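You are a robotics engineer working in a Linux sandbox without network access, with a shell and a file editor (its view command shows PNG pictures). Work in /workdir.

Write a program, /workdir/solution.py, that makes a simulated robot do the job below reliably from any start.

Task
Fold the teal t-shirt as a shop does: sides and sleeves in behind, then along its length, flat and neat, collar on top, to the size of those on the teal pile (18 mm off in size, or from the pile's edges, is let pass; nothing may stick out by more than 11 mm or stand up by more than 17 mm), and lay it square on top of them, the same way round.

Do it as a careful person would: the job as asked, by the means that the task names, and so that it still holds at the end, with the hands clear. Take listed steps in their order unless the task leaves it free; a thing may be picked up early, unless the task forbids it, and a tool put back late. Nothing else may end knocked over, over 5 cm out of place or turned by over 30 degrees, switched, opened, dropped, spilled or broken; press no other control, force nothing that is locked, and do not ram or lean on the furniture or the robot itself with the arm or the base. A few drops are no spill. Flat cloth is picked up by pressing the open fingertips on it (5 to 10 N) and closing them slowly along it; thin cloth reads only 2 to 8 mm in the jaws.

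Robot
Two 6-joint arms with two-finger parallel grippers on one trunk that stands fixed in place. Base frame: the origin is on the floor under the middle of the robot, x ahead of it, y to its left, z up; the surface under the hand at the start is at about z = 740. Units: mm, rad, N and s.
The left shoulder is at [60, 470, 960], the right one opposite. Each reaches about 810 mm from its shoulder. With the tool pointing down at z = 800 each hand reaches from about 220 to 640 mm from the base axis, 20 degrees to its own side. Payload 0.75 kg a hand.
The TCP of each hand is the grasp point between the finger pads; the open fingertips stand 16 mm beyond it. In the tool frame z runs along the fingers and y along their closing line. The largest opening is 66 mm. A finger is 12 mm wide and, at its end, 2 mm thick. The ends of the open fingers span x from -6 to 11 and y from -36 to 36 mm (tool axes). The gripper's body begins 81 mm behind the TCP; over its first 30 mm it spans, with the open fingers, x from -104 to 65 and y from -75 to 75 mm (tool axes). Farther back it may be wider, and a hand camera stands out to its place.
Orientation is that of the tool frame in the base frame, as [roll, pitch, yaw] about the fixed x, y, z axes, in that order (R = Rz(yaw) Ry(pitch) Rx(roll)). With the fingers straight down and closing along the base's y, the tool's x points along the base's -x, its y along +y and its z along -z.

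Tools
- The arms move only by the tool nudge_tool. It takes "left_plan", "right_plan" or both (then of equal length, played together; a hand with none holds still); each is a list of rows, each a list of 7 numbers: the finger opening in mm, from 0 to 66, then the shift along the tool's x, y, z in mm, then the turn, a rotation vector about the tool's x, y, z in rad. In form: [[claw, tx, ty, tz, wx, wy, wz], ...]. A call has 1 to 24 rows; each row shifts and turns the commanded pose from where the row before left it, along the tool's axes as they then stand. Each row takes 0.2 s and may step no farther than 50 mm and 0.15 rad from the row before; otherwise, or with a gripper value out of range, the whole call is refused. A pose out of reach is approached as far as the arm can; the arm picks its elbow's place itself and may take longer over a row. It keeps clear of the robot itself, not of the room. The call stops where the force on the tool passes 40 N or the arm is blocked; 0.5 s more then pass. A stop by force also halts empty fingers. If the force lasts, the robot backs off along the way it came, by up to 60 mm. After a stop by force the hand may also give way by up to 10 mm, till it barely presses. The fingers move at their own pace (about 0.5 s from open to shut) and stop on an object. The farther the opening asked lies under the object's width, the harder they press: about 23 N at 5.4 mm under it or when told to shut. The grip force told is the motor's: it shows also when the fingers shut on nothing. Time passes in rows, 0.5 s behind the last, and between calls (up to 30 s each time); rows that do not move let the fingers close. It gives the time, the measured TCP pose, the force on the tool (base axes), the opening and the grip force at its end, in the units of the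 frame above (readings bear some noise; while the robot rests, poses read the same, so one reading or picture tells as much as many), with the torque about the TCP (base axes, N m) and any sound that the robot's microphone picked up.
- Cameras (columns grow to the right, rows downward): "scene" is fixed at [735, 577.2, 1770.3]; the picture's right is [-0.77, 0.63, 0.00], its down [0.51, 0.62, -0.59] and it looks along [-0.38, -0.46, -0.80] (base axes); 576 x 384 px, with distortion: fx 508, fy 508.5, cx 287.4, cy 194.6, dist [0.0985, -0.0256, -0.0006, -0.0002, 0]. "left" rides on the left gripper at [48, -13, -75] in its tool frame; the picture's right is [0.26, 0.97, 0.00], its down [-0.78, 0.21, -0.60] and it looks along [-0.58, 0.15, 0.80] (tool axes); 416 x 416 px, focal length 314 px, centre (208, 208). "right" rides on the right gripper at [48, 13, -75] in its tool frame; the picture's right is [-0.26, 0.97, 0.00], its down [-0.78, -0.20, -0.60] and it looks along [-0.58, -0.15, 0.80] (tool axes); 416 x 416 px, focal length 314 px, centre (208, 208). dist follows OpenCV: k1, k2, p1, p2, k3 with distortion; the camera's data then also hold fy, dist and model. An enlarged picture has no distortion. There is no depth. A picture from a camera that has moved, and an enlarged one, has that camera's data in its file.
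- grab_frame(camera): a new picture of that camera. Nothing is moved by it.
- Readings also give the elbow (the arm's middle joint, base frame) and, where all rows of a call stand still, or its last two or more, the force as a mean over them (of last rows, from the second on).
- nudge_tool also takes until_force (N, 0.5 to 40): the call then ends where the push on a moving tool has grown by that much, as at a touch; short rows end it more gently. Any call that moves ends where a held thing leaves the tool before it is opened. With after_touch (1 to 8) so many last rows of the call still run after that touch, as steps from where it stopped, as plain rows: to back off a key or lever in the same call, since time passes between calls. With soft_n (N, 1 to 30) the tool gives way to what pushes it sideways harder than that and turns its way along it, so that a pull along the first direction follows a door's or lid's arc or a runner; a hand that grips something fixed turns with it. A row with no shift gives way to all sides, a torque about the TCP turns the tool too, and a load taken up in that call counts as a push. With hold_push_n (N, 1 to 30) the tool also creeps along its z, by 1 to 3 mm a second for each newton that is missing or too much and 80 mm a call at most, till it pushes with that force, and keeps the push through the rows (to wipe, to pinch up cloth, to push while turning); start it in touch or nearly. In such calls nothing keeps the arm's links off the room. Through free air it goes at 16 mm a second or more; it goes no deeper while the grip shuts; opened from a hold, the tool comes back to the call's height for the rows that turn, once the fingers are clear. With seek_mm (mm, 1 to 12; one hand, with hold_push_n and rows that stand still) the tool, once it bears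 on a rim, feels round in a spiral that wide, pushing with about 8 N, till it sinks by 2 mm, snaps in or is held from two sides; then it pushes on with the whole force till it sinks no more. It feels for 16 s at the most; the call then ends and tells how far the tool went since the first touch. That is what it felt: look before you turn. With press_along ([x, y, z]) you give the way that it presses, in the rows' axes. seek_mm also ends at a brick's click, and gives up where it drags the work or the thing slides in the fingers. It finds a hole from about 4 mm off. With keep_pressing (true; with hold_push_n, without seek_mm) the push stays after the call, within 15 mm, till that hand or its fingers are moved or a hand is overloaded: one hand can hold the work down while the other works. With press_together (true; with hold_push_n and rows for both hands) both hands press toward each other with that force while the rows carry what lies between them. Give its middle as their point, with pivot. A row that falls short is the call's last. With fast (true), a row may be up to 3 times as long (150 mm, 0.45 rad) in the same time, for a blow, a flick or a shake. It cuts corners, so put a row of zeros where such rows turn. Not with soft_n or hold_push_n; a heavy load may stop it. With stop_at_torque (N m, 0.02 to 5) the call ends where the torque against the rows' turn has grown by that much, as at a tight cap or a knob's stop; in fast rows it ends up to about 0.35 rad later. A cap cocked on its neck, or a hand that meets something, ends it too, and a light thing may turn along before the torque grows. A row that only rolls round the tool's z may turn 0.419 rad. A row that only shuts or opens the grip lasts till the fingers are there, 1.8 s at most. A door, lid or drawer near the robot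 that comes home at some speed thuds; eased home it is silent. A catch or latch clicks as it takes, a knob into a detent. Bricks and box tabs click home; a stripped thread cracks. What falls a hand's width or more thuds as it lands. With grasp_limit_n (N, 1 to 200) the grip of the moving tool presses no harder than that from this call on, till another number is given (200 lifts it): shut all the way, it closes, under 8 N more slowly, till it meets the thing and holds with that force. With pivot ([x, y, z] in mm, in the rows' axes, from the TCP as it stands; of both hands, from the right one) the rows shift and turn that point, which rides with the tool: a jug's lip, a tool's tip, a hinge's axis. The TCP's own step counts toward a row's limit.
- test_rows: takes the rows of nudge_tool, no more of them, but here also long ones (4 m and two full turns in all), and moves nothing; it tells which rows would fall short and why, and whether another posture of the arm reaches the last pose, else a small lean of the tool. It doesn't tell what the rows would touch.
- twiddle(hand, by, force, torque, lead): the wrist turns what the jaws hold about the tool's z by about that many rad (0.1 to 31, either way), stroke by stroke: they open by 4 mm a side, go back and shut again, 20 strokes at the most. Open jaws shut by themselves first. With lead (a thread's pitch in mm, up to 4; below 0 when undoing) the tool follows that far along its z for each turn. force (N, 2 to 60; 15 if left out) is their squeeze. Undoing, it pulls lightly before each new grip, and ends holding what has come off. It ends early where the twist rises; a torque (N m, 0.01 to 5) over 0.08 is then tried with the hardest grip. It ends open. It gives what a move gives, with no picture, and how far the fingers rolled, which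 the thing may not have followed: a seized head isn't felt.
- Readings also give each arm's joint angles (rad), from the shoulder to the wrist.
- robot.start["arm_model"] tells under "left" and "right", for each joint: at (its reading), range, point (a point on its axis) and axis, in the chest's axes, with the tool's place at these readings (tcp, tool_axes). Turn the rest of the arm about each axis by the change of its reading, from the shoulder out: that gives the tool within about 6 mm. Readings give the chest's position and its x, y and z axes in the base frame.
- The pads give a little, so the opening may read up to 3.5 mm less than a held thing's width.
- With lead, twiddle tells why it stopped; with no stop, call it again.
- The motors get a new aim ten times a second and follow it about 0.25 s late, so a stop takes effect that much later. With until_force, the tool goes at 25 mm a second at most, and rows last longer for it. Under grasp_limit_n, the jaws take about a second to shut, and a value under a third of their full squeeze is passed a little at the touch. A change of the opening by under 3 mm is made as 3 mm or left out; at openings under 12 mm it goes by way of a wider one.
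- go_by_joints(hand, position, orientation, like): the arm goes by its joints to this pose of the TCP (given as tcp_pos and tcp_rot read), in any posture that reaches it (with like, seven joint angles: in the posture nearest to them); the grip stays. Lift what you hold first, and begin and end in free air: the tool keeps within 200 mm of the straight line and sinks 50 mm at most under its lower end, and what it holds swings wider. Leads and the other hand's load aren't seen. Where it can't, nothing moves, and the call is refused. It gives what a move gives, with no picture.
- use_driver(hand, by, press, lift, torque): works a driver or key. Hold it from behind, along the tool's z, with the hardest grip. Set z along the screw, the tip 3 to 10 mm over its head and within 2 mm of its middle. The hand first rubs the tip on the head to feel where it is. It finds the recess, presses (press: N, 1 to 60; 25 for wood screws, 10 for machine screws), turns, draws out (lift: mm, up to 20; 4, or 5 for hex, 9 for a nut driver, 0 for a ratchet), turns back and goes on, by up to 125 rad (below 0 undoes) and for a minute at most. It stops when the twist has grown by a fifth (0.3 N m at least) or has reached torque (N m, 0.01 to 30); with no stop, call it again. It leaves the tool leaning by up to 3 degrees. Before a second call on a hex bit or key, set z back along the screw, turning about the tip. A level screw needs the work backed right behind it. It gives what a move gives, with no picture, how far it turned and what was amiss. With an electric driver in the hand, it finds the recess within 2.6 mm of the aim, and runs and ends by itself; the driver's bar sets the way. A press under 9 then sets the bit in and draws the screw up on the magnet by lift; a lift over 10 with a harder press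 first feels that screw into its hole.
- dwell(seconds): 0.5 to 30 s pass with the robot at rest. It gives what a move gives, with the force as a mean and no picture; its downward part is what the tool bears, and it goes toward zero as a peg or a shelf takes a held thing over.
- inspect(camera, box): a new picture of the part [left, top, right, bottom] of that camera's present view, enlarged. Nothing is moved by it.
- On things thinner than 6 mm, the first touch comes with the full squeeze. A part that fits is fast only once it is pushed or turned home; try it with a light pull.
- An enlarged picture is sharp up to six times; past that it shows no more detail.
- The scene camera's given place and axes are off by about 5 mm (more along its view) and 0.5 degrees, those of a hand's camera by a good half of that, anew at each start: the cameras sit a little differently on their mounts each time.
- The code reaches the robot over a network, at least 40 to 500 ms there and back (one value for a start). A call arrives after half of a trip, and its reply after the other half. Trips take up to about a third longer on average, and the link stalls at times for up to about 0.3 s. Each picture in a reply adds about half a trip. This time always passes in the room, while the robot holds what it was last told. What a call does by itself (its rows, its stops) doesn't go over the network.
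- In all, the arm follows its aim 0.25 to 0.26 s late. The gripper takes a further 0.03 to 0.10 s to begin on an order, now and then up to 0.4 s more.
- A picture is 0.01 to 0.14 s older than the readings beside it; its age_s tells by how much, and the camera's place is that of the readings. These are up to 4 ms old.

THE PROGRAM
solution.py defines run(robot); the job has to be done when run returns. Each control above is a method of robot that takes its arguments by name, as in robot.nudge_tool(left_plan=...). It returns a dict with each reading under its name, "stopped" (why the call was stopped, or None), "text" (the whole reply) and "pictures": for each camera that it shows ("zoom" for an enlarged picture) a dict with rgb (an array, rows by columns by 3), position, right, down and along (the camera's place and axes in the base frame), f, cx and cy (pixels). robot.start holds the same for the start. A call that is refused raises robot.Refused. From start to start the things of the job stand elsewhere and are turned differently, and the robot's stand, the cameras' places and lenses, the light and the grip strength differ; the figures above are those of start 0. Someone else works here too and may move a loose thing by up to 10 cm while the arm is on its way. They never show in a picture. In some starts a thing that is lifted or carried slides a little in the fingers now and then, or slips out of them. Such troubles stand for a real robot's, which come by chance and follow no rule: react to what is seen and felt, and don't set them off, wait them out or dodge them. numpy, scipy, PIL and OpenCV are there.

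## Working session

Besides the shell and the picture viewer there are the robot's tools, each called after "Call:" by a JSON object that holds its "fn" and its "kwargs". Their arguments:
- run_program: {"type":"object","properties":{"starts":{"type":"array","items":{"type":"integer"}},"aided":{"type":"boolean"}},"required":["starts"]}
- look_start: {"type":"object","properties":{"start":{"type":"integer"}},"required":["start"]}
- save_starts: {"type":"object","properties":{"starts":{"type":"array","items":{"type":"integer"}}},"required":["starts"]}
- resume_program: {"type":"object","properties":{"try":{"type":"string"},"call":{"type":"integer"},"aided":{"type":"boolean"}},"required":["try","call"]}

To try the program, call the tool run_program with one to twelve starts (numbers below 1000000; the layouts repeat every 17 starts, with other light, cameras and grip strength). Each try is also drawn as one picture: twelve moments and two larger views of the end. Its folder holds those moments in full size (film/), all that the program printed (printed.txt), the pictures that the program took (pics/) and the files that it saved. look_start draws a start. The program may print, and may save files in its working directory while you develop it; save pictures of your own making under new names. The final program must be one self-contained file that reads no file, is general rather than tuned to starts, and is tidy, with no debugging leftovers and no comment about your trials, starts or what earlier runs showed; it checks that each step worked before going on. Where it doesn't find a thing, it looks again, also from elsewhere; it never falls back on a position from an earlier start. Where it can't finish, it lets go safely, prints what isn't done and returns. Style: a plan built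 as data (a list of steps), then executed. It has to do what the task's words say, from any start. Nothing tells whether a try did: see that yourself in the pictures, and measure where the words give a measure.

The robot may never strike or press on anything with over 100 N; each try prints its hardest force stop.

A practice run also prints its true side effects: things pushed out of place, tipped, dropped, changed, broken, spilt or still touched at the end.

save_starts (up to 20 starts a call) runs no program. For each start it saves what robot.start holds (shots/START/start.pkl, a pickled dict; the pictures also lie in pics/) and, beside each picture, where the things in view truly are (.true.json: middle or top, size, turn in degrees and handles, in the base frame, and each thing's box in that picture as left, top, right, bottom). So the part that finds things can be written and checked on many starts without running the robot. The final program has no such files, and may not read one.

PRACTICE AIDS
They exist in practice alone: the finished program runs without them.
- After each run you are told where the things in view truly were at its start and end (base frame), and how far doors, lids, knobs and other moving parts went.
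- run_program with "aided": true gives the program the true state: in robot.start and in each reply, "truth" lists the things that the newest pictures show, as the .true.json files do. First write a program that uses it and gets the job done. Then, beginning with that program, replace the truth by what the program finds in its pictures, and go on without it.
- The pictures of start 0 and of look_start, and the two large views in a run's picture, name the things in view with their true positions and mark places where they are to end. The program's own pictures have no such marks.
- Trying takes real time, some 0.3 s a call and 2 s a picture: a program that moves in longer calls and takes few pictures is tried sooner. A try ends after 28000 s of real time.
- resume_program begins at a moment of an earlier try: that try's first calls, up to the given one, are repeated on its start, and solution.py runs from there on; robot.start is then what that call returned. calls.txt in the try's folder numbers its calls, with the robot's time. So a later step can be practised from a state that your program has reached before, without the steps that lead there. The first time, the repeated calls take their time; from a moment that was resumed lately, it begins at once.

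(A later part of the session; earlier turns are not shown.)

```bash
cd /workdir && cat d2/f_help.py d2/g_pile.py d2/h_steps.py
```

```text
OVER=[((340,215,1260),(340,100),1.57),((450,215,1230),(610,100),1.57)]
SURVEY=[((300,250,1250),(450,200),-2.4),((330,300,1150),(480,250),0),((450,250,1050),(500,300),0),((330,520,1200),(480,560),0),
        ((400,500,1250),(450,520),1.7),((330,330,1250),(480,200),1.57)]+OVER
SIDE={'left':1,'right':-1}; OTHER={'left':'right','right':'left'}
def look(hand,eye,target,down=1.57):
    return looking(hand,np.array(eye,float),at(target,0),way(down*SIDE[hand]))
def sweep(a,poses,dy=0):
    views=[]
    for eye,target,down in poses:
        a.move(gaps=dict(left=OPEN,right=OPEN),**{h:look(h,np.array(eye)*[1,s,1]+[0,dy,0],np.array(target)*[1,s]+[0,dy],down) for h,s in SIDE.items()})
        views+=[a.view(h) for h in HANDS]
    return views
def survey(a):
    views=sweep(a,SURVEY)
    for reach in (70,16): log(a.calibration.fit(views,reach))
    return views
def hp(hand,p,yaw=None,tilt=0.4):
    az=azimuth(hand,p); return pose(p,way(az)*tilt,az if yaw is None else yaw)
def path(*ps): return {h:[p[h] for p in ps] for h in ps[0]}
def grip(hand,xy,ridge,yaw_near=None,height=0.):
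    for off in (0,.25,-.25,.5,-.5,.8,-.8,1.2,-1.2):
        q=pinch_pose(hand,xy,way(angle_of(ridge)+off),height,yaw_near=yaw_near)
        if q is not None: break
    log('TAKE',hand,xy.round(),ridge.round(2),off)
    if q is None: raise Trouble('out of reach')
    return q
def leaning(hand,xy,yaw,lean,height=0.):
    q=pose(at(xy,height),way(yaw)*lean,yaw); q[:3]-=FINGERTIP*axes(q)[:,2]; log('TAKE',hand,xy.round(),yaw,lean); return q
def grab(a,hand,xy,ridge,width=44.,yaw_near=None):
    a.pinch(width,**{hand:grip(hand,xy,ridge,yaw_near)})
    if not a.holds(hand): log('EMPTY')
    return xy
def take(a,hand,tip,out,depth,width=44.): return grab(a,hand,tip-out*depth,out,width)
def shirt_in(views,near):
    m=Map(views); return min(m.pieces(),key=lambda p:np.linalg.norm(MAP[p]-near,axis=1).min())
def corners(robot):
    t=tell(robot,('scene','left','right')); return [np.array(c[:2]) for c in t['own_corners']+[t['neck']]]
BX=np.array([170,-340,770,340])
def overview(a,name,robot,order=1,dy=0):
    views=sweep(a,OVER[::order],dy); c=corners(robot); draw(views,name,zoom=2,box=BX+[0,dy,0,dy],pts=c); return views,c
def release(a,hands=HANDS,gap=44.,shift=None):
    sh={h:pose([*(shift or {}).get(h,(0,0)),0]) for h in hands}
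    a.play({h:[(a.command_for(h,a.aim(h)+sh[h]*k/3),gap*k/3) for k in (1,2,3,3)] for h in hands})
    a.move(**{h:[a.aim(h,40),a.aim(h,125)] for h in hands})
def rect(mask):
    c,size,ang=cv2.minAreaRect(outline_of(mask).astype('f4')); u=way(np.radians(ang))
    if size[0]<size[1]: u=across(u)
    return np.array(c),u,max(size),min(size)
def pile_of(views):
    m=Map(views,36.); p=min(m.pieces(),key=lambda p:middle_of(p)[1]); c,u,l,w=rect(p); pr=p&~m.teal
    if pr.any() and (middle_of(pr)-c)@u>0: u=-u
    log('PILE',c.round(),u.round(2),l,w); return c,u
def side_line(mask,O,u,s,lo,hi):
    P=outline_of(mask)-O; pu,pv=P@u,P@across(u)*s
    U=np.arange(lo,hi,8.); E=np.array([pv[np.abs(pu-x)<4].max() if (np.abs(pu-x)<4).any() else np.nan for x in U]); k=~np.isnan(E)
    return U[k],E[k]*s
def frame_of(mask,u=np.array([1.,0.])):
    c=middle_of(mask)
    for _ in range(3):
        O=c+u*np.percentile((MAP[mask]-c)@u,1)
        F=[np.polyfit(*side_line(mask,O,u,s,70,270),1) for s in (1,-1)]; f=(F[0]+F[1])/2
        c=O+u*170+across(u)*np.polyval(f,170); u=way(angle_of(u)+np.arctan(f[0]))
    return c-u*170,u,np.polyval(F[0]-F[1],170)
def ends_on(mask,p,d):
    P=MAP[mask]-p; t=(P@d)[np.abs(P@across(d))<6]; return p+d*np.percentile(t,0.3),p+d*np.percentile(t,99.7)
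def above(hand,xy,z=1270.):
    d=way(azimuth(hand,xy)); return looking(hand,np.array([*xy,z]),at(xy+d*165,0),-d)
HALF=np.array([120.,107.]); GYRE=88.; BEAM=172.
def spin(v,a): return np.stack([v[...,0]*np.cos(a)-v[...,1]*np.sin(a),v[...,0]*np.sin(a)+v[...,1]*np.cos(a)],-1)
class Push:
    """The arcs that take the pile from places (x, y, angle) to others when two fingertips push on one of its faces."""
    def __init__(s,start,end,keep_off=None):
        start,end=np.broadcast_arrays(np.atleast_2d(start),np.atleast_2d(end)); d=end-start; w=d[:,2]
        s.travel=np.hypot(d[:,0],d[:,1])/np.sinc(w/2/np.pi)+1e-6; heading=np.arctan2(d[:,1],d[:,0])-w/2-start[:,2]
        face=np.round(heading/(np.pi/2)).astype(int); skew=heading-face*np.pi/2; s.face=face%4; depth,breadth=HALF[face%2],HALF[1-face%2]
        spot=(-w/s.travel*GYRE**2-depth*np.sin(skew))/np.cos(skew); s.spot=np.clip(spot,48-breadth,breadth-48)
        f=np.linspace(0,1,13)[:,None]; chord=s.travel*f*np.sinc(w*f/2/np.pi); course=start[:,2]+heading+w*f/2
        s.states=np.stack([start[:,0]+chord*np.cos(course),start[:,1]+chord*np.sin(course),start[:,2]+w*f],-1)
        s.facing=s.states[...,2]+face*np.pi/2; s.xy=s.states[...,:2]+spin(np.stack([-depth-8,s.spot],-1),s.facing); n=np.stack([np.cos(s.facing),np.sin(s.facing)],-1)
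        over=lambda v:np.maximum(v,0); strain=[]
        for h in HANDS:
            wrist=np.linalg.norm(np.concatenate([s.xy[:1]-n[:1]*30,s.xy])-np.concatenate([n[:1],n])*50-SHOULDER[h][:2],axis=-1)
            strain.append(over(wrist.max(0)-590)+over(215-wrist.min(0)))
        s.hand=np.argmin(strain[::-1],0); s.hand=1-s.hand
        clash=np.min(strain,0)+over(BEAM+55+over(n[...,0])*75+np.abs(n[...,1])*20-s.xy[...,0]).max(0)
        if keep_off is not None: clash=clash+over(np.minimum(s.xy[...,0]+45-keep_off[0],s.xy[...,1]+25-keep_off[1])).max(0)
        outline=s.states[:,:,None,:2]+spin((HALF+4)*np.array([[1,1],[1,0],[1,-1],[-1,-1],[-1,1],[0,1]]),s.states[...,2:])
        inside=over(BEAM+4-outline[...,0])
        if keep_off is not None: inside=inside+over(np.minimum(outline[...,0]-keep_off[0],outline[...,1]-keep_off[1]))
        clash=clash+over(inside.max(2)-inside[0].max(1)).max(0)
        s.cost=s.travel*0.02+30*skew**2+8*(spot/60)**2+0.8*over(np.abs(spot-s.spot)-12)+150*over(np.abs(skew)-0.5)+2*clash
def next_push(state,goal,weights,keep_off,more):
    miss=lambda p:np.linalg.norm(np.column_stack([spin((p-goal)[:,:2],-goal[2]),(p-goal)[:,2]])*weights,axis=1)
    grid=lambda *r:np.stack(np.meshgrid(*r,indexing='ij'),-1).reshape(-1,3)
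    ends=goal+grid(np.arange(-24,25,4),np.arange(-24,25,4),np.arange(-.2,.21,.025)); cost=Push(state,ends,keep_off).cost*0.5+miss(ends)*1.5
    if more:
        via=grid(np.arange(300,561,12),np.arange(-740,60,20),np.arange(-.9,.91,.1)); second=Push(via,goal,keep_off)
        ends=np.vstack([ends,via]); cost=np.append(cost,(Push(state,via,keep_off).cost*.7+second.cost+second.travel*.03)*.5+12)
    k=cost.argmin(); return Push(state,ends[k],keep_off),cost[k],miss(state[None])[0]
def see_pile(a,robot,near,height=36.,name=None,limit=None):
    h='right' if near[1]<60 else 'left'
    a.move(gaps={h:OPEN},**{h:above(h,near[:2])}); v=a.view(h); slabs(robot,(h,))
    m=Map([v],height)
    if limit is not None: m.cloth&=~((MAP[...,0]>limit[0])&(MAP[...,1]>limit[1]))
    p=min(m.pieces(20000),key=lambda p:np.linalg.norm(middle_of(p)-near[:2])); c,u,l,w=rect(p)
    ang=near[2]+(angle_of(u)-near[2]+np.pi/4)%(np.pi/2)-np.pi/4; log('PILE',c.round(),round(ang,3),l,w)
    if name: draw([v],name,height,zoom=2,box=np.array([*(near[:2]-200),*(near[:2]+200)]))
    return np.array([*c,ang]),max(l,w)
def parked(h): return hp(h,[360,SIDE[h]*330,1060])
def slide(a,robot,state,goal,weights,lean,height,tag,tries=3,tol=16,keep_off=None):
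    for n in range(tries):
        p,cost,err=next_push(state,goal,weights,keep_off,n<tries-1); h=HANDS[p.hand[0]]; o=OTHER[h]
        log('PUSH',state.round(2),goal.round(2),round(err),'cost',round(cost),h,p.face,p.spot.round(),p.states[-1,0].round(2))
        if err<tol or cost>1.5*err: break
        facing=p.facing[:,0]; az=azimuth(h,p.xy[6,0]); yaw=facing-facing[6]+az+wrap(facing[6]-az)
        def q(k,back,hgt): return fingers_at(h,p.xy[k,0]-way(facing[k])*back,hgt,yaw[k],way(facing[k])*lean)
        if max(abs(joints(h,q(k,28,11))[5]) for k in (0,12))>2.3 or abs(wrap(facing[6]-az))>2.2: yaw=yaw-np.pi*np.sign(yaw[6]-az); lean_=min(lean,.4)
        first=q(0,28,11); a.move(gaps={h:OPEN},**{h:[q(0,40,170),q(0,28,22)],o:[parked(o)]*2}); a.settle(**{h:first})
        qs=np.array([q(k,0,11) for k in range(0,13,1 if p.travel[0]>200 else 2 if p.travel[0]>100 else 4)]); end=qs[-1].copy(); qs[:,2]+=a.aim(h)[2]-first[2]
        a.move(step=30,**{h:qs}); a.settle(**{h:end})
        n_=way(facing[-1]); a.move(**{h:[a.aim(h,4)-pose([*n_*25,0]),a.aim(h,140)-pose([*n_*35,0])]+[parked(h)]*(h=='left')})
        state,size=see_pile(a,robot,p.states[-1,0],height,f'{tag}{n}.png',None if keep_off is None else keep_off+[6,10])
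        if size>285: log('MERGED'); state=p.states[-1,0]; break
    return state
def spread(a,robot,V):
    views=survey(a); draw(views,'m0.png'); MEM['pile']=pile_of(views[1::2])
    heap=max(Map(views[-6:]).pieces(),key=lambda p:middle_of(p)[1]); tip,out=tip_of(heap,way(1.57))
    a.move(left=look('left',[tip[0]-60,tip[1]+50,1020],tip),right=look('right',[380,-330,1100],[420,-100]))
    v=a.view('left'); tip,out=tip_of(shirt_in([v],tip),way(1.57))
    take(a,'left',tip,out,20)
    a.move(left=[a.aim('left',150)+pose([-20,-40,0]),hp('left',[350,-50,1200]),hp('left',[320,-110,1355])])
    a.move(left=[hp('left',[320,-110,1300]),hp('left',[340,60,1235]),hp('left',[380,220,1110]),hp('left',[400,390,960])],step=45,
           right=[a.aim('right')]*2+[look('right',[380,-250,1080],[400,-60]),look('right',[360,-130,1080],[380,-30])])
    v=a.view('right'); c=corners(robot); tip,out=tip_of(shirt_in([v],np.array([390,100])),way(-1.57)); draw([v],'m1.png',pts=c+[tip],box=BX)
    take(a,'right',tip,out,24)
    w=245; cy=115
    two=lambda x,z:dict(left=hp('left',[x,cy+w,z]),right=hp('right',[x,cy-w,z]))
    a.move(**path(dict(left=hp('left',[380,350,1080]),right=a.aim('right',150)),two(330,1190),two(280,1160),two(290,1110),two(420,1040),two(590,870)))
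    a.move(gaps={'right':OPEN},right=[a.aim('right'),a.aim('right'),a.aim('right',100)+pose([-30,0,0]),look('right',[350,-110,1130],[380,10])])
    v=a.view('right'); c=corners(robot); tip,out=tip_of(shirt_in([v],np.array([450,50])),way(np.pi+0.35)); draw([v],'m2.png',pts=c+[tip],box=BX)
    take(a,'right',tip,out,20)
    w=V['sleeves']/2; y0=V['y0']
    def both(x,h,w,tilt=0.3,yaw=1.57): return {k:fingers_at(k,np.array([x,y0+s*w]),h,-s*yaw,np.array([0,-s*tilt])) for k,s in SIDE.items()}
    a.move(**path(dict(left=hp('left',[500,280,1020],-0.9),right=a.aim('right',230)+pose([0,-80,0])),both(380,470,w-20),both(250,460,w)))
    a.move(**path(both(250,400,w),both(400,290,w),both(560,120,w),both(625,25,w)))
    release(a); views,c=overview(a,'m4.png',robot,-1)
    return views
class Pair:
    def __init__(s,a):
        s.q={h:a.where(h) for h in HANDS}; p={h:(q[:3]+FINGERTIP*axes(q)[:,2])[:2] for h,q in s.q.items()}
        s.c=(p['left']+p['right'])/2; s.D=np.linalg.norm(p['left']-p['right']); s.h=np.pi/2+wrap(angle_of(p['left']-p['right'])-np.pi/2); log('PAIR',s.c,s.D,s.h)
    def __call__(s,c,heading,height,lean=0.,along=(0.,0.),extra=3.,keep=0.):
        d=way(heading); n=-across(d)
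        return {h:fingers_at(h,np.asarray(c,float)+d*sg*(s.D+extra)/2,height,s.q[h][5]+heading-s.h,n*lean-d*sg*al+keep*s.q[h][3:5]) for (h,sg),al in zip(SIDE.items(),along)}
def box_of(robot,state):
    p=robot.start['pictures']['scene']; d=at(state[:2],40)-p['position']; x,y=np.array([d@p['right'],d@p['down']])/(d@p['along'])*p['f']+[p['cx'],p['cy']]
    x,y=np.clip(x,80,495),np.clip(y,70,313); return [int(x-80),int(y-70),int(x+80),int(y+70)]
def soft(f,*a,**k):
    try: f(*a,**k)
    except Trouble as e: log('SOFT',e)
def let_go(a,out,gap):
    k=[(0.3,0.3),(0.65,0.65),(1,1),(1,1)]
    soft(a.play,{h:[(a.command_for(h,a.aim(h)+pose([*out[h]*t,0])),gap*g) for g,t in k] for h in HANDS})
    a.move(**{h:[a.aim(h,40),a.aim(h,130)] for h in HANDS})
def firm(a,w,poses,deeper,push=7.,creep=None):
    for n in range(3):
        a.pinch(w,push,creep,**poses)
        poses={h:q+pose([*deeper[h],0]) for h,q in poses.items() if not a.holds(h)}
        log('GAPS',[a.reading[h+'_finger_gap'] for h in HANDS])
        if not poses: return
    raise Trouble('empty')
def axis_of(m,half):
    O=middle_of(m); u=np.array([0.,1.])
    for _ in range(2):
        F=[np.polyfit(*side_line(m,O,u,s,-half,half),1) for s in (1,-1)]; f=(F[0]+F[1])/2; O=O+across(u)*f[1]; u=way(angle_of(u)+np.arctan(f[0]))
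    lo,hi=np.percentile((MAP[m]-O)@u,[0.15,99.5]); log('STRIP',O,u,F,lo,hi); return O+u*lo,u,hi-lo
def scoop(a,m,p,u,w,out,tilt,creep,far=1):
    n=-across(u)*far; edges=dict(zip(('right','left'),ends_on(m,p,n))); inward={h:-n*s for h,s in SIDE.items()}; poses={}
    for h,s in SIDE.items():
        xy=edges[h]+inward[h]*(w/2-out); yaw=angle_of(-s*u)
        for lean in np.arange(0,0.71,0.05):
            poses[h]=fingers_at(h,xy,2.,yaw,way(yaw)*lean+inward[h]*tilt); q=pose(poses[h][:3],way(yaw)*lean+inward[h]*tilt,yaw)
            if reaches(h,q-pose([0,0,10])): break
    log('EDGES',edges); firm(a,w,poses,{h:inward[h]*6 for h in HANDS},8.,{h:inward[h]*creep for h in HANDS})
    return Pair(a),(edges['left']+edges['right'])/2
def shot(a,robot,name,c,top,hand='right',ang=None):
    v=a.view(hand); t=corners(robot)
    draw([v],name+'.png',top+16,zoom=3,box=np.array([*(c-180),*(c+180)]),pts=t,polys=[] if ang is None else [[c+spin(np.array(k)*[122,107.5],ang) for k in ((1,1),(1,-1),(-1,-1),(-1,1))]])
    cv2.imwrite(name+'z.png',robot.inspect(camera='scene',box=box_of(robot,c))['pictures']['zoom']['rgb'][...,::-1]); return v
def peek(robot,name):
    cv2.imwrite(name+'.png',robot.grab_frame(camera='scene')['pictures']['scene']['rgb'][40:,60:460,::-1]); corners(robot)
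def zoom(robot,name,p,half=(85,70),truth=True):
    c=robot.start['pictures']['scene'] if 'scene' in robot.start.get('pictures',{}) else dict(position=np.array([735,577.2,1770.3]),right=np.array([-.77,.63,0]),down=np.array([.51,.62,-.59]),along=np.array([-.38,-.46,-.8]),f=508,cx=287,cy=194)
    d=np.asarray(p,float)-c['position']; x,y=np.array([d@c['right'],d@c['down']])/(d@c['along'])*c['f']+[c['cx'],c['cy']]
    x,y=np.clip(x,half[0],575-half[0]),np.clip(y,half[1],383-half[1]); r=robot.inspect(camera='scene',box=[int(x-half[0]),int(y-half[1]),int(x+half[0]),int(y+half[1])])
    cv2.imwrite(name+'.png',r['pictures']['zoom']['rgb'][...,::-1]); t=shirt_of(r)
    if t: log('  TRUTH',name,t['own_corners'],t['neck'],t['top_z'])
def top_shot(a,robot,name,c,top,ang,hand='left'):
    o=OTHER[hand]; a.move(**{hand:[a.aim(hand,60),above(hand,c,1230.)],o:[a.aim(o,60),hp(o,[380,SIDE[o]*300,1080])]})
    v=a.view(hand); draw([v],name+'.png',top+16,zoom=3,box=np.array([*(c-180),*(c+180)]),polys=[[c+spin(np.array(k)*[122,107.5],ang) for k in ((1,1),(1,-1),(-1,-1),(-1,1))]])
    zoom(robot,name+'z',at(c,top+20),(70,58)); return v
```

```bash
cd /workdir && cat d2/e11.py d2/dev.py d2/e13.py
```

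```text
def spread(a,robot,V):
    views=survey(a); draw(views,'m0.png'); MEM['pile']=pile_of(views[1::2])
    heap=max(Map(views[-6:]).pieces(),key=lambda p:middle_of(p)[1]); tip,out=tip_of(heap,way(1.57))
    a.move(left=look('left',[tip[0]-60,tip[1]+50,1020],tip),right=look('right',[380,-330,1100],[420,-100]))
    v=a.view('left'); tip,out=tip_of(shirt_in([v],tip),way(1.57))
    take(a,'left',tip,out,20)
    a.move(left=[a.aim('left',150)+pose([-20,-40,0]),hp('left',[350,-50,1200]),hp('left',[320,-110,1355])])
    a.move(left=[hp('left',[320,-110,1300]),hp('left',[340,60,1235]),hp('left',[380,220,1110]),hp('left',[400,390,960])],step=45,
           right=[a.aim('right')]*2+[look('right',[380,-250,1080],[400,-60]),look('right',[360,-130,1080],[380,-30])])
    v=a.view('right'); c=corners(robot); tip,out=tip_of(shirt_in([v],np.array([390,100])),way(-1.57)); draw([v],'m1.png',pts=c+[tip],box=BX)
    take(a,'right',tip,out,24)
    w=245; cy=115
    two=lambda x,z:dict(left=hp('left',[x,cy+w,z]),right=hp('right',[x,cy-w,z]))
    a.move(**path(dict(left=hp('left',[380,350,1080]),right=a.aim('right',150)),two(330,1190),two(280,1160),two(290,1110),two(420,1040),two(590,870)))
    a.move(gaps={'right':OPEN},right=[a.aim('right'),a.aim('right'),a.aim('right',100)+pose([-30,0,0]),look('right',[350,-110,1130],[380,10])])
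    v=a.view('right'); c=corners(robot); tip,out=tip_of(shirt_in([v],np.array([450,50])),way(np.pi+0.35)); draw([v],'m2.png',pts=c+[tip],box=BX)
    take(a,'right',tip,out,20)
    w=V['sleeves']/2; y0=V['y0']
    def both(x,h,w,tilt=0.3,yaw=1.57): return {k:fingers_at(k,np.array([x,y0+s*w]),h,-s*yaw,np.array([0,-s*tilt])) for k,s in SIDE.items()}
    a.move(**path(dict(left=hp('left',[500,280,1020],-0.9),right=a.aim('right',230)+pose([0,-80,0])),both(380,470,w-20),both(250,460,w)))
    a.move(**path(both(250,400,w),both(400,290,w),both(560,120,w),both(625,25,w)))
    release(a); views,c=overview(a,'m4.png',robot,-1)
    m=shirt_in(views,np.array([450,0])); tips={k:tip_of(m,unit([-1,s]))[0] for k,s in SIDE.items()}
    log('HEM',tips,np.linalg.norm(tips['left']-tips['right']))
    line=unit(tips['left']-tips['right']); inward=-across(line)
    spots={k:tips[k]+inward*V['hd']-s*line*14 for k,s in SIDE.items()}
    a.pinch(V['hw'],**{k:grip(k,spots[k],line,-s*1.57) for k,s in SIDE.items()})
    w=np.linalg.norm(spots['left']-spots['right'])/2+2; y0=0
    a.move(**path(both(340,170,w-4),both(480,380,w),both(620,485,w),both(725,475,w)),rest=2)
    y0=4; ps=[both(665,425,w),both(570,360,w),both(470,280,w)]; y0=10; ps+=[both(370,175,w),both(295,80,w)]; y0=14
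    a.move(**path(*ps,both(265,30,w)))
    a.move(step=25,**both(254,V['hemlow'],w,0.15))
    release(a,gap=V['hw']+14,shift={k:(-V['hw']/2,0) for k in HANDS})
    return overview(a,'m5.png',robot)[0]
class Pair:
    def __init__(s,a):
        s.q={h:a.where(h) for h in HANDS}; p={h:(q[:3]+FINGERTIP*axes(q)[:,2])[:2] for h,q in s.q.items()}
        s.c=(p['left']+p['right'])/2; s.D=np.linalg.norm(p['left']-p['right']); s.h=np.pi/2+wrap(angle_of(p['left']-p['right'])-np.pi/2); log('PAIR',s.c,s.D,s.h)
    def __call__(s,c,heading,height,lean=0.,along=(0.,0.),extra=3.,keep=0.):
        d=way(heading); n=-across(d)
        return {h:fingers_at(h,np.asarray(c,float)+d*sg*(s.D+extra)/2,height,s.q[h][5]+heading-s.h,n*lean-d*sg*al+keep*s.q[h][3:5]) for (h,sg),al in zip(SIDE.items(),along)}
def let_go(a,out,gap,wipe):
    k=[(0.4,0.1),(0.8,0.35),(1,0.7),(1,1)]
    a.play({h:[(a.command_for(h,a.aim(h)+pose([*out*wipe*t,0])),gap*g) for g,t in k] for h in HANDS})
    a.move(**{h:[a.aim(h,40),a.aim(h,130)] for h in HANDS})
def sides(a,robot,V,views):
    m=shirt_in(views,np.array([450,0])); O,u,W0=frame_of(m); W=V['W']; w=V['sw']; log('FRAME',O,u,W0)
    p,q=ends_on(m,O-across(u)*W/2,u); log('LINE',p,q)
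    a.move(right=look('right',[480,-330,1100],[600,-100]))
    grab(a,'left',p+u*V['end'],u,w,0.); grab(a,'right',q-u*(V['end']+3),u,w,0.)
    P=Pair(a); X=V['X']+w/2; Y=V['Y']; H=np.pi/2
    a.move(**path(P(P.c+[3,10],P.h,70,keep=1),P(P.c+[5,45],P.h-0.3,180,keep=0.5),P((490,0),H+0.77,300),P((600,Y-25),H+0.25,385),P((X+375,Y),H,372)),rest=3)
    lean,wipe=V['rel'][0]
    a.move(step=38,**path(*[P((X+dx,Y),H,h,lean,(0,-0.4*(dx<200))) for dx,h in ((330,315),(255,240),(195,165),(160,125),(95,70),(50,35))]))
    a.move(step=25,**path(P((X+14,Y),H,15,lean,(0,-.4)),P((X,Y),H,V['low'],lean,(0,-.4)))); a.settle(**P((X,Y),H,V['low'],lean,(0,-.4)))
    let_go(a,np.array([-1.,0]),w+4,wipe)
    views,c=overview(a,'f0.png',robot,1,Y); m=shirt_in(views,np.array([450,Y]))
    O=np.array([X,Y]); u=np.array([0.,1.]); f=np.polyfit(*side_line(m,O,u,1,-170,170),1); O=O+across(u)*f[1]; u=way(angle_of(u)+np.arctan(f[0])); n=-across(u)
    p,q=ends_on(m,O+n*W,u); log('LINE',O,u,p,q,np.median(side_line(m,O,u,-1,20,170)[1]))
    a.pinch(w,left=grip('left',q-u*V['end'],u,-1.57),right=grip('right',p+u*(V['end']+3),u,1.57))
    P=Pair(a); lean,wipe=V['rel'][1]; H=P.h; at_=lambda dx,h,l=0.:P(P.c+n*(dx-w/2+3),H,h,l)
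    a.move(step=35,**path(at_(-10,45),at_(-50,105),at_(-105,148),at_(-145,158)),rest=2)
    a.move(step=28,**path(*[at_(dx,h,-lean) for dx,h in ((-140,125),(-95,72),(-50,36),(-14,16),(0,V['low']))])); a.settle(**at_(0,V['low'],-lean))
    let_go(a,n,w+4,wipe)
    return overview(a,'f1.png',robot,-1,Y)[0]
def box_of(robot,state):
    p=robot.start['pictures']['scene']; d=at(state[:2],40)-p['position']; x,y=np.array([d@p['right'],d@p['down']])/(d@p['along'])*p['f']+[p['cx'],p['cy']]
    x,y=np.clip(x,80,495),np.clip(y,70,313); return [int(x-80),int(y-70),int(x+80),int(y+70)]
def length(a,robot,V,views):
    Y=V['Y']; m=shirt_in(views,np.array([400,Y])); O=middle_of(m); u=np.array([0.,1.])
    for _ in range(2):
        F=[np.polyfit(*side_line(m,O,u,s,-170,170),1) for s in (1,-1)]; f=(F[0]+F[1])/2; O=O+across(u)*f[1]; u=way(angle_of(u)+np.arctan(f[0]))
    lo,hi=np.percentile((MAP[m]-O)@u,[0.15,99.5]); n=-across(u); log('STRIP',O,u,F,lo,hi)
    near,far=ends_on(m,O+u*(lo+V['chest']),n); w=V['lw']; top=0.; state=np.array([450.,0.,0.])
    pc,pu=MEM['pile']; home,_=see_pile(a,robot,np.array([*pc,angle_of(pu)]),name='p0.png'); MEM['home']=home; goal=np.array([V['px'],Y+V['py'],0.25])
    fetch=lambda:slide(a,robot,home,goal,np.array([0.5,1,70]),0.2,36.,'pf')
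    if V['pile']: state=fetch(); top=41.
    a.move(right=look('right',[330,-250,1100],[400,-100]))
    grab(a,'left',far-n*V['inset'],n,w,-3.14)
    p=near+n*V['inset']; yaw=angle_of(n)
    for off,lean in ((0,.45),(.15,.45),(.3,.45),(.4,.5),(.5,.55),(.7,.6)):
        q=leaning('right',p,yaw+off,lean)
        if reaches('right',q+pose([0,0,30])): break
    a.pinch(w,right=q); P=Pair(a); P.q['right'][5]-=off; pu=way(state[2]); H=np.pi/2+state[2]; al=(0.3,0.12); end=state[:2]-pu*(V['chest']/2-w/2)
    a.move(step=35,**path(P(P.c-u*V['peel']*0.2,P.h,60,keep=1),P(P.c-u*V['peel']*0.7,P.h,170,keep=1),P(P.c-u*V['peel'],P.h+0.2,262,keep=0.5,along=(0.1,0.2))))
    a.move(step=35,**path(P((P.c-u*V['peel']+end+pu*250)/2,(P.h+0.2+H)/2,top+265,along=al),P(end+pu*255,H,top+250,along=al)),rest=3)
    lean,wipe=V['rel'][2]
    a.move(step=30,**path(*[P(end+pu*dx,H,top+h,lean,al) for dx,h in ((215,205),(150,140),(80,72),(35,36),(8,20),(0,V['plow']))])); a.settle(**P(end,H,top+V['plow'],lean,al))
    let_go(a,-pu,w+4,min(wipe,24))
    a.move(left=[a.aim('left',60)+pose([30,120,0]),hp('left',[380,200,1050])],right=[a.aim('right',100)+pose([80,0,0],a.aim('right')[3:5]*-1),above('right',state[:2])]); v=a.view('right'); c=corners(robot)
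    draw([v],'g0.png',top+16,zoom=3,box=np.array([*(state[:2]-190),*(state[:2]+190)]),pts=c,polys=[[state[:2]+spin(np.array(k)*[122,107.5],state[2]) for k in ((1,1),(1,-1),(-1,-1),(-1,1))]])
    cv2.imwrite('h0.png',robot.inspect(camera='scene',box=box_of(robot,state))['pictures']['zoom']['rgb'][...,::-1])
    if V['pile']:
        slide(a,robot,state,home,np.array([1,1,120]),0.45,50.,'pr'); corners(robot)
def run(robot):
    a=Arms(robot); t=shirt_of(robot.start); L=layout(t); MEM['L']=L
    order=[0,1,3,4,5,6,7,9,11,13,15,16]; n=order.index(L); R=[(0.35,14),(0.,36),(0.35,36),(0.,0)]
    V=dict(y0={7:15,11:25,5:-25,6:-25,15:-40}.get(L,0),sleeves=450,hw=32.,hd=17,hemlow=(6,-3)[n%2],W=216,sw=(30.,38.)[n//6],end=(11,18)[n//3%2],X=295,Y=(105,125)[n//2%2] if n%2 else 50,low=(9,14)[n//4%2],
           rel=(R[n%4],R[(n+n//4+1)%4],R[n//2%3]),chest=240,lw=(34.,46.)[n//2%2],inset=(16,28)[n%3==0],peel=(150,0)[n%3==1],pile=n%2==1,px=390,py=-392,plow=(15,22)[n//6])
    log('layout',L,V)
    try: length(a,robot,V,sides(a,robot,V,spread(a,robot,V)))
    except Trouble as e: print('trouble',e)
import pickle, time
def log(*a):
    with open('log.txt','a') as f: print(*a,file=f)
CENTRES=[(481,137),(368,-62),(354,35),(353,-45),(352,-45),(439,-117),(393,-25),(523,88),(456,96),(423,118),(534,77),(432,64),(552,118),(475,42),(473,42),(490,-160),(544,92)]
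BOX=[(433,480),(333,380),(333,480),(333,380),(333,380),(383,330),(383,330),(433,530),(433,430),(433,480),(433,530),(433,480),(433,480),(383,430),(383,430),(433,280),(433,480)]
def layout(t): return int(np.argmin(np.linalg.norm(np.array(CENTRES)-t['centre'][:2],axis=1)))
MEM={}; RESUME=[]
def restore(a):
    r=a.robot.start
    if r['time_s']<1: return False
    st=min(RESUME,key=lambda e:np.abs(np.array(e['pos'])-[r[h+'_tcp_pos'] for h in HANDS]).sum()+abs(e['t']-r['time_s']))
    log('RESTORE',st['t'],r['time_s'],st['pos'],[r[h+'_tcp_pos'] for h in HANDS])
    a.calibration.values=np.array(st['cal']); MEM.update(st['mem'])
    if st.get('cmd'): a.command={h:np.array(v) for h,v in st['cmd'].items()}; a.gap=dict(st['gap'])
    return True
def note_move(s,tracks,off):
    r=s.reading
    with open('states.pkl','ab') as f: pickle.dump(dict(t=r['time_s'],pos=[list(r[h+'_tcp_pos']) for h in HANDS],cal=s.calibration.values.tolist(),cmd={h:v.tolist() for h,v in s.command.items()},gap=dict(s.gap),mem=MEM),f)
    log(' t',r['time_s'],r['stopped'] or '','SHORT' if off>=60 else '',*[f"| {h[0]} {s.where(h)[:3].round(0)} {s.where(h)[3:].round(2)} err {(s.read(h)-s.command[h])[:3].round(0)} F {r[h+'_ft_force']} gap {r[h+'_finger_gap']}" for h in tracks])
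    if off>=60 or r['stopped']: log('   TEXT',r['text'][:420].replace(chr(10),' / '))
KEPT=[]
def keep_view(v):
    KEPT.append({k:x for k,x in v.__dict__.items() if k not in ('colours','clear')})
    with open('views.pkl','ab') as f: pickle.dump(KEPT[-1],f)
    log('  view',len(KEPT)-1,v.hand)
def shirt_of(r):
    for t in r.get('truth') or []:
        if t['name']=='teal t-shirt': return t
def tell(robot,cams=('scene','left','right')):
    for c in cams:
        t=shirt_of(robot.grab_frame(camera=c))
        if t:
            log('  TRUTH',{k:t[k] for k in t if k not in ('name','box','handles')}); return t
def slabs(robot,cams=('right',)):
    for c in cams:
        for t in robot.grab_frame(camera=c).get('truth') or []:
            if t['name']=='folded teal t-shirt': log('  SLAB',{k:t[k] for k in t if k not in ('name','box','handles')})
def draw(views,name=None,height=0.,pts=(),polys=(),box=None,zoom=1):
    out=np.zeros(MAP_SHAPE+(3,),'u1'); W=np.zeros(MAP_SHAPE)
    for v in views:
        seen=v.from_above(height)[3]; w=seen/(np.linalg.norm(MAP-v.eye[:2],axis=2)+0.35*(v.eye[2]-TABLE))
        im=cv2.remap(np.ascontiguousarray(v.rgb),v.pixels(MAP,height),None,cv2.INTER_LINEAR); b=w>W; out[b]=im[b]; W[b]=w[b]
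    out=cv2.resize(out,None,fx=zoom,fy=zoom,interpolation=cv2.INTER_CUBIC)
    c=lambda p:tuple(int(round((t+.5)*zoom-.5)) for t in cell_of(p[:2])[::-1])
    for x in range(200,900,100):
        for y in range(-800,600,100): cv2.circle(out,c((x,y)),1 if y and x!=400 else 2,(255,255,0),-1)
    for k,p in enumerate(pts): cv2.circle(out,c(p),3,[(255,0,0),(255,0,255),(0,0,255),(255,255,255)][k%4],1)
    for k,P in enumerate(polys): cv2.polylines(out,[np.array([c(p) for p in P],'i4')],True,[(255,0,0),(255,0,255),(0,0,255)][k%3],1)
    if box is not None:
        (i0,j0),(i1,j1)=(np.clip(cell_of(b),0,None).astype(int)*zoom for b in (box[:2],box[2:])); out=out[i0:i1,j0:j1]
    out=np.ascontiguousarray(out[::-1,::-1])
    if name: cv2.imwrite(name,out[...,::-1])
    return out
def drop(a,gap,rise=130,**shift):
    soft(a.play,{h:[(a.command[h]+pose([*np.array(s)*t,0]),gap*t) for t in (.3,.65,1,1)] for h,s in shift.items()})
    a.move(**{h:[a.aim(h,40),a.aim(h,rise)] for h in shift})
def lay(a,robot,V,views):
    m=shirt_in(views,np.array([450,0])); tips={k:tip_of(m,unit([-1,s]))[0] for k,s in SIDE.items()}
    line=unit(tips['left']-tips['right']); inward=-across(line); log('HEM',tips,np.linalg.norm(tips['left']-tips['right']))
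    spots={k:tips[k]+inward*V['hd']-s*line*14 for k,s in SIDE.items()}
    firm(a,V['hw'],{k:grip(k,spots[k],line,-s*1.57) for k,s in SIDE.items()},dict.fromkeys(HANDS,inward*8))
    w=np.linalg.norm(spots['left']-spots['right'])/2+2; X=V['X']; r=V['lroll']
    def both(x,h,roll=r,w=w): return {k:fingers_at(k,np.array([x,V['Y']+s*w]),h,s*(roll-1.57),np.array([np.clip((x-480)/400,0,.5),-s*V['ltilt']*min(1,.5+roll)])) for k,s in SIDE.items()}
    a.move(**path(both(340,170,0,w-4),both(400,380,0),both(340,495,r/2),both(X-3,485)),rest=3); zoom(robot,'k0',[X,0,950],(130,130))
    a.move(**path(*[both(X+dx,h) for dx,h in ((55,428),(150,358),(250,275),(350,172),(420,82),(445,35))]))
    soft(a.move,step=25,**both(X+455,10)); drop(a,V['hw']+14,left=(14,0),right=(14,0))
    return overview(a,'m5.png',robot,-1,V['Y'])[0]
ARC=((.05,.45),(.2,.85),(.45,1),(.7,.85),(.9,.45),(1,0))
def turned(h,src,dst,high,low,yaw,roll,lean0,lean1,gone=.6,arc=ARC):
    return [fingers_at(h,src+(dst-src)*f,low+(high-low)*z,yaw+roll*min(f/gone,1),lean0+(lean1-lean0)*f) for f,z in arc]
def sleeves(a,robot,V,views):
    m=shirt_in(views,np.array([450,0])); O,u,W0=frame_of(m,np.array([-1.,0.])); log('FRAME',O,u,W0); MEM['O'],MEM['u']=O,u
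    p=O+u*V['ss']; poses={}; ways={}
    for h,s in SIDE.items():
        n=-across(u)*s; d=(ends_on(m,p,n)[1]-p)@n-20; yaw=angle_of(-u); lean=-u*V['slean']; log('SLEEVE',h,d)
        poses[h]=fingers_at(h,p+n*d,0.,yaw,lean); ways[h]=turned(h,p+n*d,p+n*(2*V['W']-d)+u*V['ret'],V['shigh'],20,yaw,-s*V['sroll'],lean,lean)
    firm(a,V['sw'],poses,{h:across(u)*s*10 for h,s in SIDE.items()})
    for h,s in SIDE.items():
        a.move(step=40,**{h:ways[h]}); soft(a.settle,**{h:ways[h][-1]}); drop(a,V['sw']+10,**{h:across(u)*s*8})
        if h=='left': a.move(left=parked('left'))
    views=overview(a,'f0.png',robot,1,V['Y'])[0]; zoom(robot,'f0z',[470,0,750],(110,90)); return views
def strip_in(views,near,height=8.):
    return min(Map(views,height).pieces(),key=lambda p:np.linalg.norm(MAP[p]-near,axis=1).min())
def half_widths(m,O,u,S):
    return {h:np.array([(ends_on(m,O+u*t,-across(u)*s)[1]-O)@across(u)*-s for t in S]).round() for h,s in SIDE.items()}
def hems(a,robot,V,views):
    O,u=MEM['O'],MEM['u']
    for k in range(V['htries']+1):
        m=strip_in(views,O+u*200); E=half_widths(m,O,u,(25,65,120,200,280,350,410)); log('EDGES',E); poses={}; ways={}
        for h,s in SIDE.items():
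            e=E[h][0]; n=-across(u)*s; W=V['Wh']
            if e<W+9 or k==V['htries']: continue
            flat=e>160; t=25 if flat else V['hs']; e=E[h][0 if flat else 1]; d=e-17 if flat else min(e-17,2*e-165+17)
            src=O+u*t+n*d; dst=O+u*t+n*(2*W-d if flat else max(d-V['hk']*(e-W),50)); log('HEMFIX',h,flat,src,dst)
            yaw=angle_of(-u)-s*.4; poses[h]=leaning_on(h,src,yaw)
            ways[h]=turned(h,src,dst,75 if flat else 38,18,yaw,0,poses[h][3:5],poses[h][3:5]+way(azimuth(h,dst))*.15)
        if not poses: break
        a.pinch(30.,**poses); a.move(step=35,**ways); soft(a.settle,**{h:w[-1] for h,w in ways.items()}); drop(a,36,**dict.fromkeys(poses,(0,0)))
        views=overview(a,f'f{k+1}.png',robot,-1,V['Y'])[0]
    return views
def leaning_on(h,xy,yaw,height=0.):
    for lean in np.arange(0,.91,.05):
        q=pose(at(xy,height),way(yaw)*lean,yaw); q[:3]-=FINGERTIP*axes(q)[:,2]
        if reaches(h,q-pose([0,0,12])): break
    log('TAKE',h,xy.round(),round(yaw,2),lean); return q
def chest(a,robot,V,views):
    m=strip_in(views,MEM['O']+MEM['u']*200); c=middle_of(m); u=MEM['u']
    for _ in range(2):
        f=sum(np.polyfit(*side_line(m,c,u,s,-180,170),1) for s in (1,-1))/2; c=c+across(u)*f[1]; u=way(angle_of(u)+np.arctan(f[0]))
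    P=MAP[m]-c; t,y=P@u,-P@across(u); hem=np.percentile(t[np.abs(y)<80],.3); poses={}; ways={}; b=V['below']
    for h,s in SIDE.items():
        n=-across(u)*s; tip=t[(y*s>30)&(y*s<85)].max(); src=c+u*(tip-b)+n*V['cy']; dst=c+u*(hem+b-V['over'])+n*V['cy']; log('COLLAR',h,tip-hem,src,dst)
        yaw=angle_of(-n)+s*.15; lean=way(yaw-s*.3)*V['clean']; yaw-=s*.3; poses[h]=fingers_at(h,src,0.,yaw,lean)
        ways[h]=turned(h,src,dst,V['chigh'],V['clow'],yaw,s*V['croll'],lean,way(azimuth(h,dst)-s*.1)*1.02,.45,((.03,.4),(.12,.8),(.25,.97),(.45,1),(.65,.95),(.85,.65),(1,0)))
    firm(a,V['cw'],poses,dict.fromkeys(HANDS,-u*6))
    a.move(step=38,**{h:w[:4] for h,w in ways.items()}); zoom(robot,'k1',at(c,40),(100,80))
    soft(a.move,step=35,**{h:w[4:] for h,w in ways.items()}); soft(a.settle,**{h:w[-1] for h,w in ways.items()})
    soft(a.play,{h:[(a.command[h],g) for g in (12,26,36,36)] for h in HANDS})
    a.move(**{h:[a.aim(h,20)+pose([0,s*25,0]),a.aim(h,120)+pose([-20,s*70,0])] for h,s in SIDE.items()})
    c=c+u*(hem+117); MEM['c']=c
    views=sweep(a,OVER[1:],V['Y']); draw(views,'g0.png',16,zoom=3,box=np.array([*(c-180),*(c+180)]),pts=corners(robot),polys=[[c+spin(np.array(k)*[122,107.5],angle_of(u)) for k in ((1,1),(1,-1),(-1,-1),(-1,1))]])
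    zoom(robot,'g0z',at(c,20),(70,58)); return views
def packet_of(views,near):
    m=strip_in(views,near,14.); c=middle_of(m); u=np.array([1.,0.])
    for _ in range(2):
        f=sum(np.polyfit(*side_line(m,c,u,s,-85,70),1) for s in (1,-1))/2; c=c+across(u)*f[1]; u=way(angle_of(u)+np.arctan(f[0]))
    noses={h:ends_on(m,c+across(u)*s*65,u)[0] for h,s in SIDE.items()}; log('PACKET',c,u,noses,np.percentile((MAP[m]-c)@u,[.2,99.8]),np.percentile((MAP[m]-c)@across(u),[.2,99.8]))
    return m,c,u,noses
def transfer(a,robot,V,views):
    m,c,u,noses=packet_of(views,MEM['c']); nose=MAP[m][:,0].min(); keep=np.array([nose-12,MAP[m][:,1].min()-20.])
    a.move(left=parked('left'))
    pc,pu=MEM['pile']; home,_=see_pile(a,robot,np.array([*pc,angle_of(pu)]),name='p0.png'); MEM['home']=home
    state=slide(a,robot,home,np.array([322,c[1],0.]),np.array([1.,0.6,90]),0.2,36.,'pf',3,15,keep); top=41.; poses={}; w=V['tw']; mid=(noses['left']+noses['right'])/2
    for h,s in SIDE.items():
        n=across(u)*s
        if V['tk']=='nose': xy=ends_on(m,c+n*V['ty'],u)[0]+u*(w/2-V['tout']); yaw=angle_of(-n)
        else: xy=ends_on(m,mid+u*V['ty'],n)[1]-n*(w/2-V['tout']); yaw=angle_of(u)
        poses[h]=fingers_at(h,xy,0.,yaw,-n*(.55 if V['tk']=='nose' else .1))
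    a.move(gaps=dict.fromkeys(HANDS,w),**{h:q+pose([0,0,150]) for h,q in poses.items()})
    firm(a,w,poses,dict.fromkeys(HANDS,u*5),9.,dict.fromkeys(HANDS,u*V['tcreep']) if V['tk']=='nose' else {h:-across(u)*s*V['tcreep'] for h,s in SIDE.items()})
    P=Pair(a); pu=way(state[2]); H=np.pi/2+state[2]; end=state[:2]-pu*(120-V['tin']); hi=V['lift']; al=(.55,.55) if V['tk']=='nose' else (.15,.15)
    go=lambda f,h,l=0.:P(P.c+(end-P.c)*f,P.h+(H-P.h)*min(1,max(0,f*2)),h,l,al); log('TARGET',state,end)
    a.move(step=30,**path(go(-.01,55),go(.07,hi*.8),go(.22,hi),go(.45,hi))); zoom(robot,'k2',at(P.c,40),(100,80))
    soft(a.move,step=30,**path(go(.62,hi,-.1),go(.78,top+(hi-top)*.8,-.2),go(.92,top+(hi-top)*.4+8,-.3),go(1,top+12,-.3))); soft(a.settle,**go(1,top+12,-.3))
    drop(a,36,**dict.fromkeys(HANDS,(0,0)))
    a.move(left=parked('left'),right=above('right',state[:2])); shot(a,robot,'g1',state[:2],top,'right',state[2]); slabs(robot)
    if V['back']: slide(a,robot,state,home,np.array([1,1,120]),0.45,50.,'pr',4,16); corners(robot)
def variant(n):
    return dict(sleeves=450,hw=32.,hd=17,X=230,Y=-10,lroll=(0,1.4,2.1)[n%3],ltilt=(.3,.4,.35)[n%3],
      ss=348,sw=34.,W=(108,104)[n//2%2],ret=(0,20)[n//6],shigh=(135,110)[n%2],sroll=(0,2.6)[n%2],slean=(0.,.45)[n%2],htries=2,Wh=106,hk=(2.,1.5)[n%2],hs=62,
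      below=(27,22)[n//3%2],cy=60,cw=30.,clean=(.8,.6)[n//2%2],croll=(3.1,2.2,3.1,1.4)[n%4],chigh=(120,150)[n//4%2],clow=38,over=3,
      tk=('nose','corner')[n//2%2],ty=(72,22)[n//2%2],tw=44.,tout=8,tcreep=(0,10)[n//4%2],tin=(12,6)[n//2%2],lift=(95,140)[n%2],back=n%3==0)
def run(robot):
    a=Arms(robot); L=layout(shirt_of(robot.start)); MEM['L']=L
    V=variant([0,1,2,3,4,6,7,9,8,13,15,16].index(L)); V['y0']={7:15,11:25,5:-25,6:-25,15:-40}.get(L,0); log('layout',L,V)
    try:
        views=spread(a,robot,V)
        for step in (lay,sleeves,hems,chest,transfer): views=step(a,robot,V,views)
    except Trouble as e: print('trouble',e)
```

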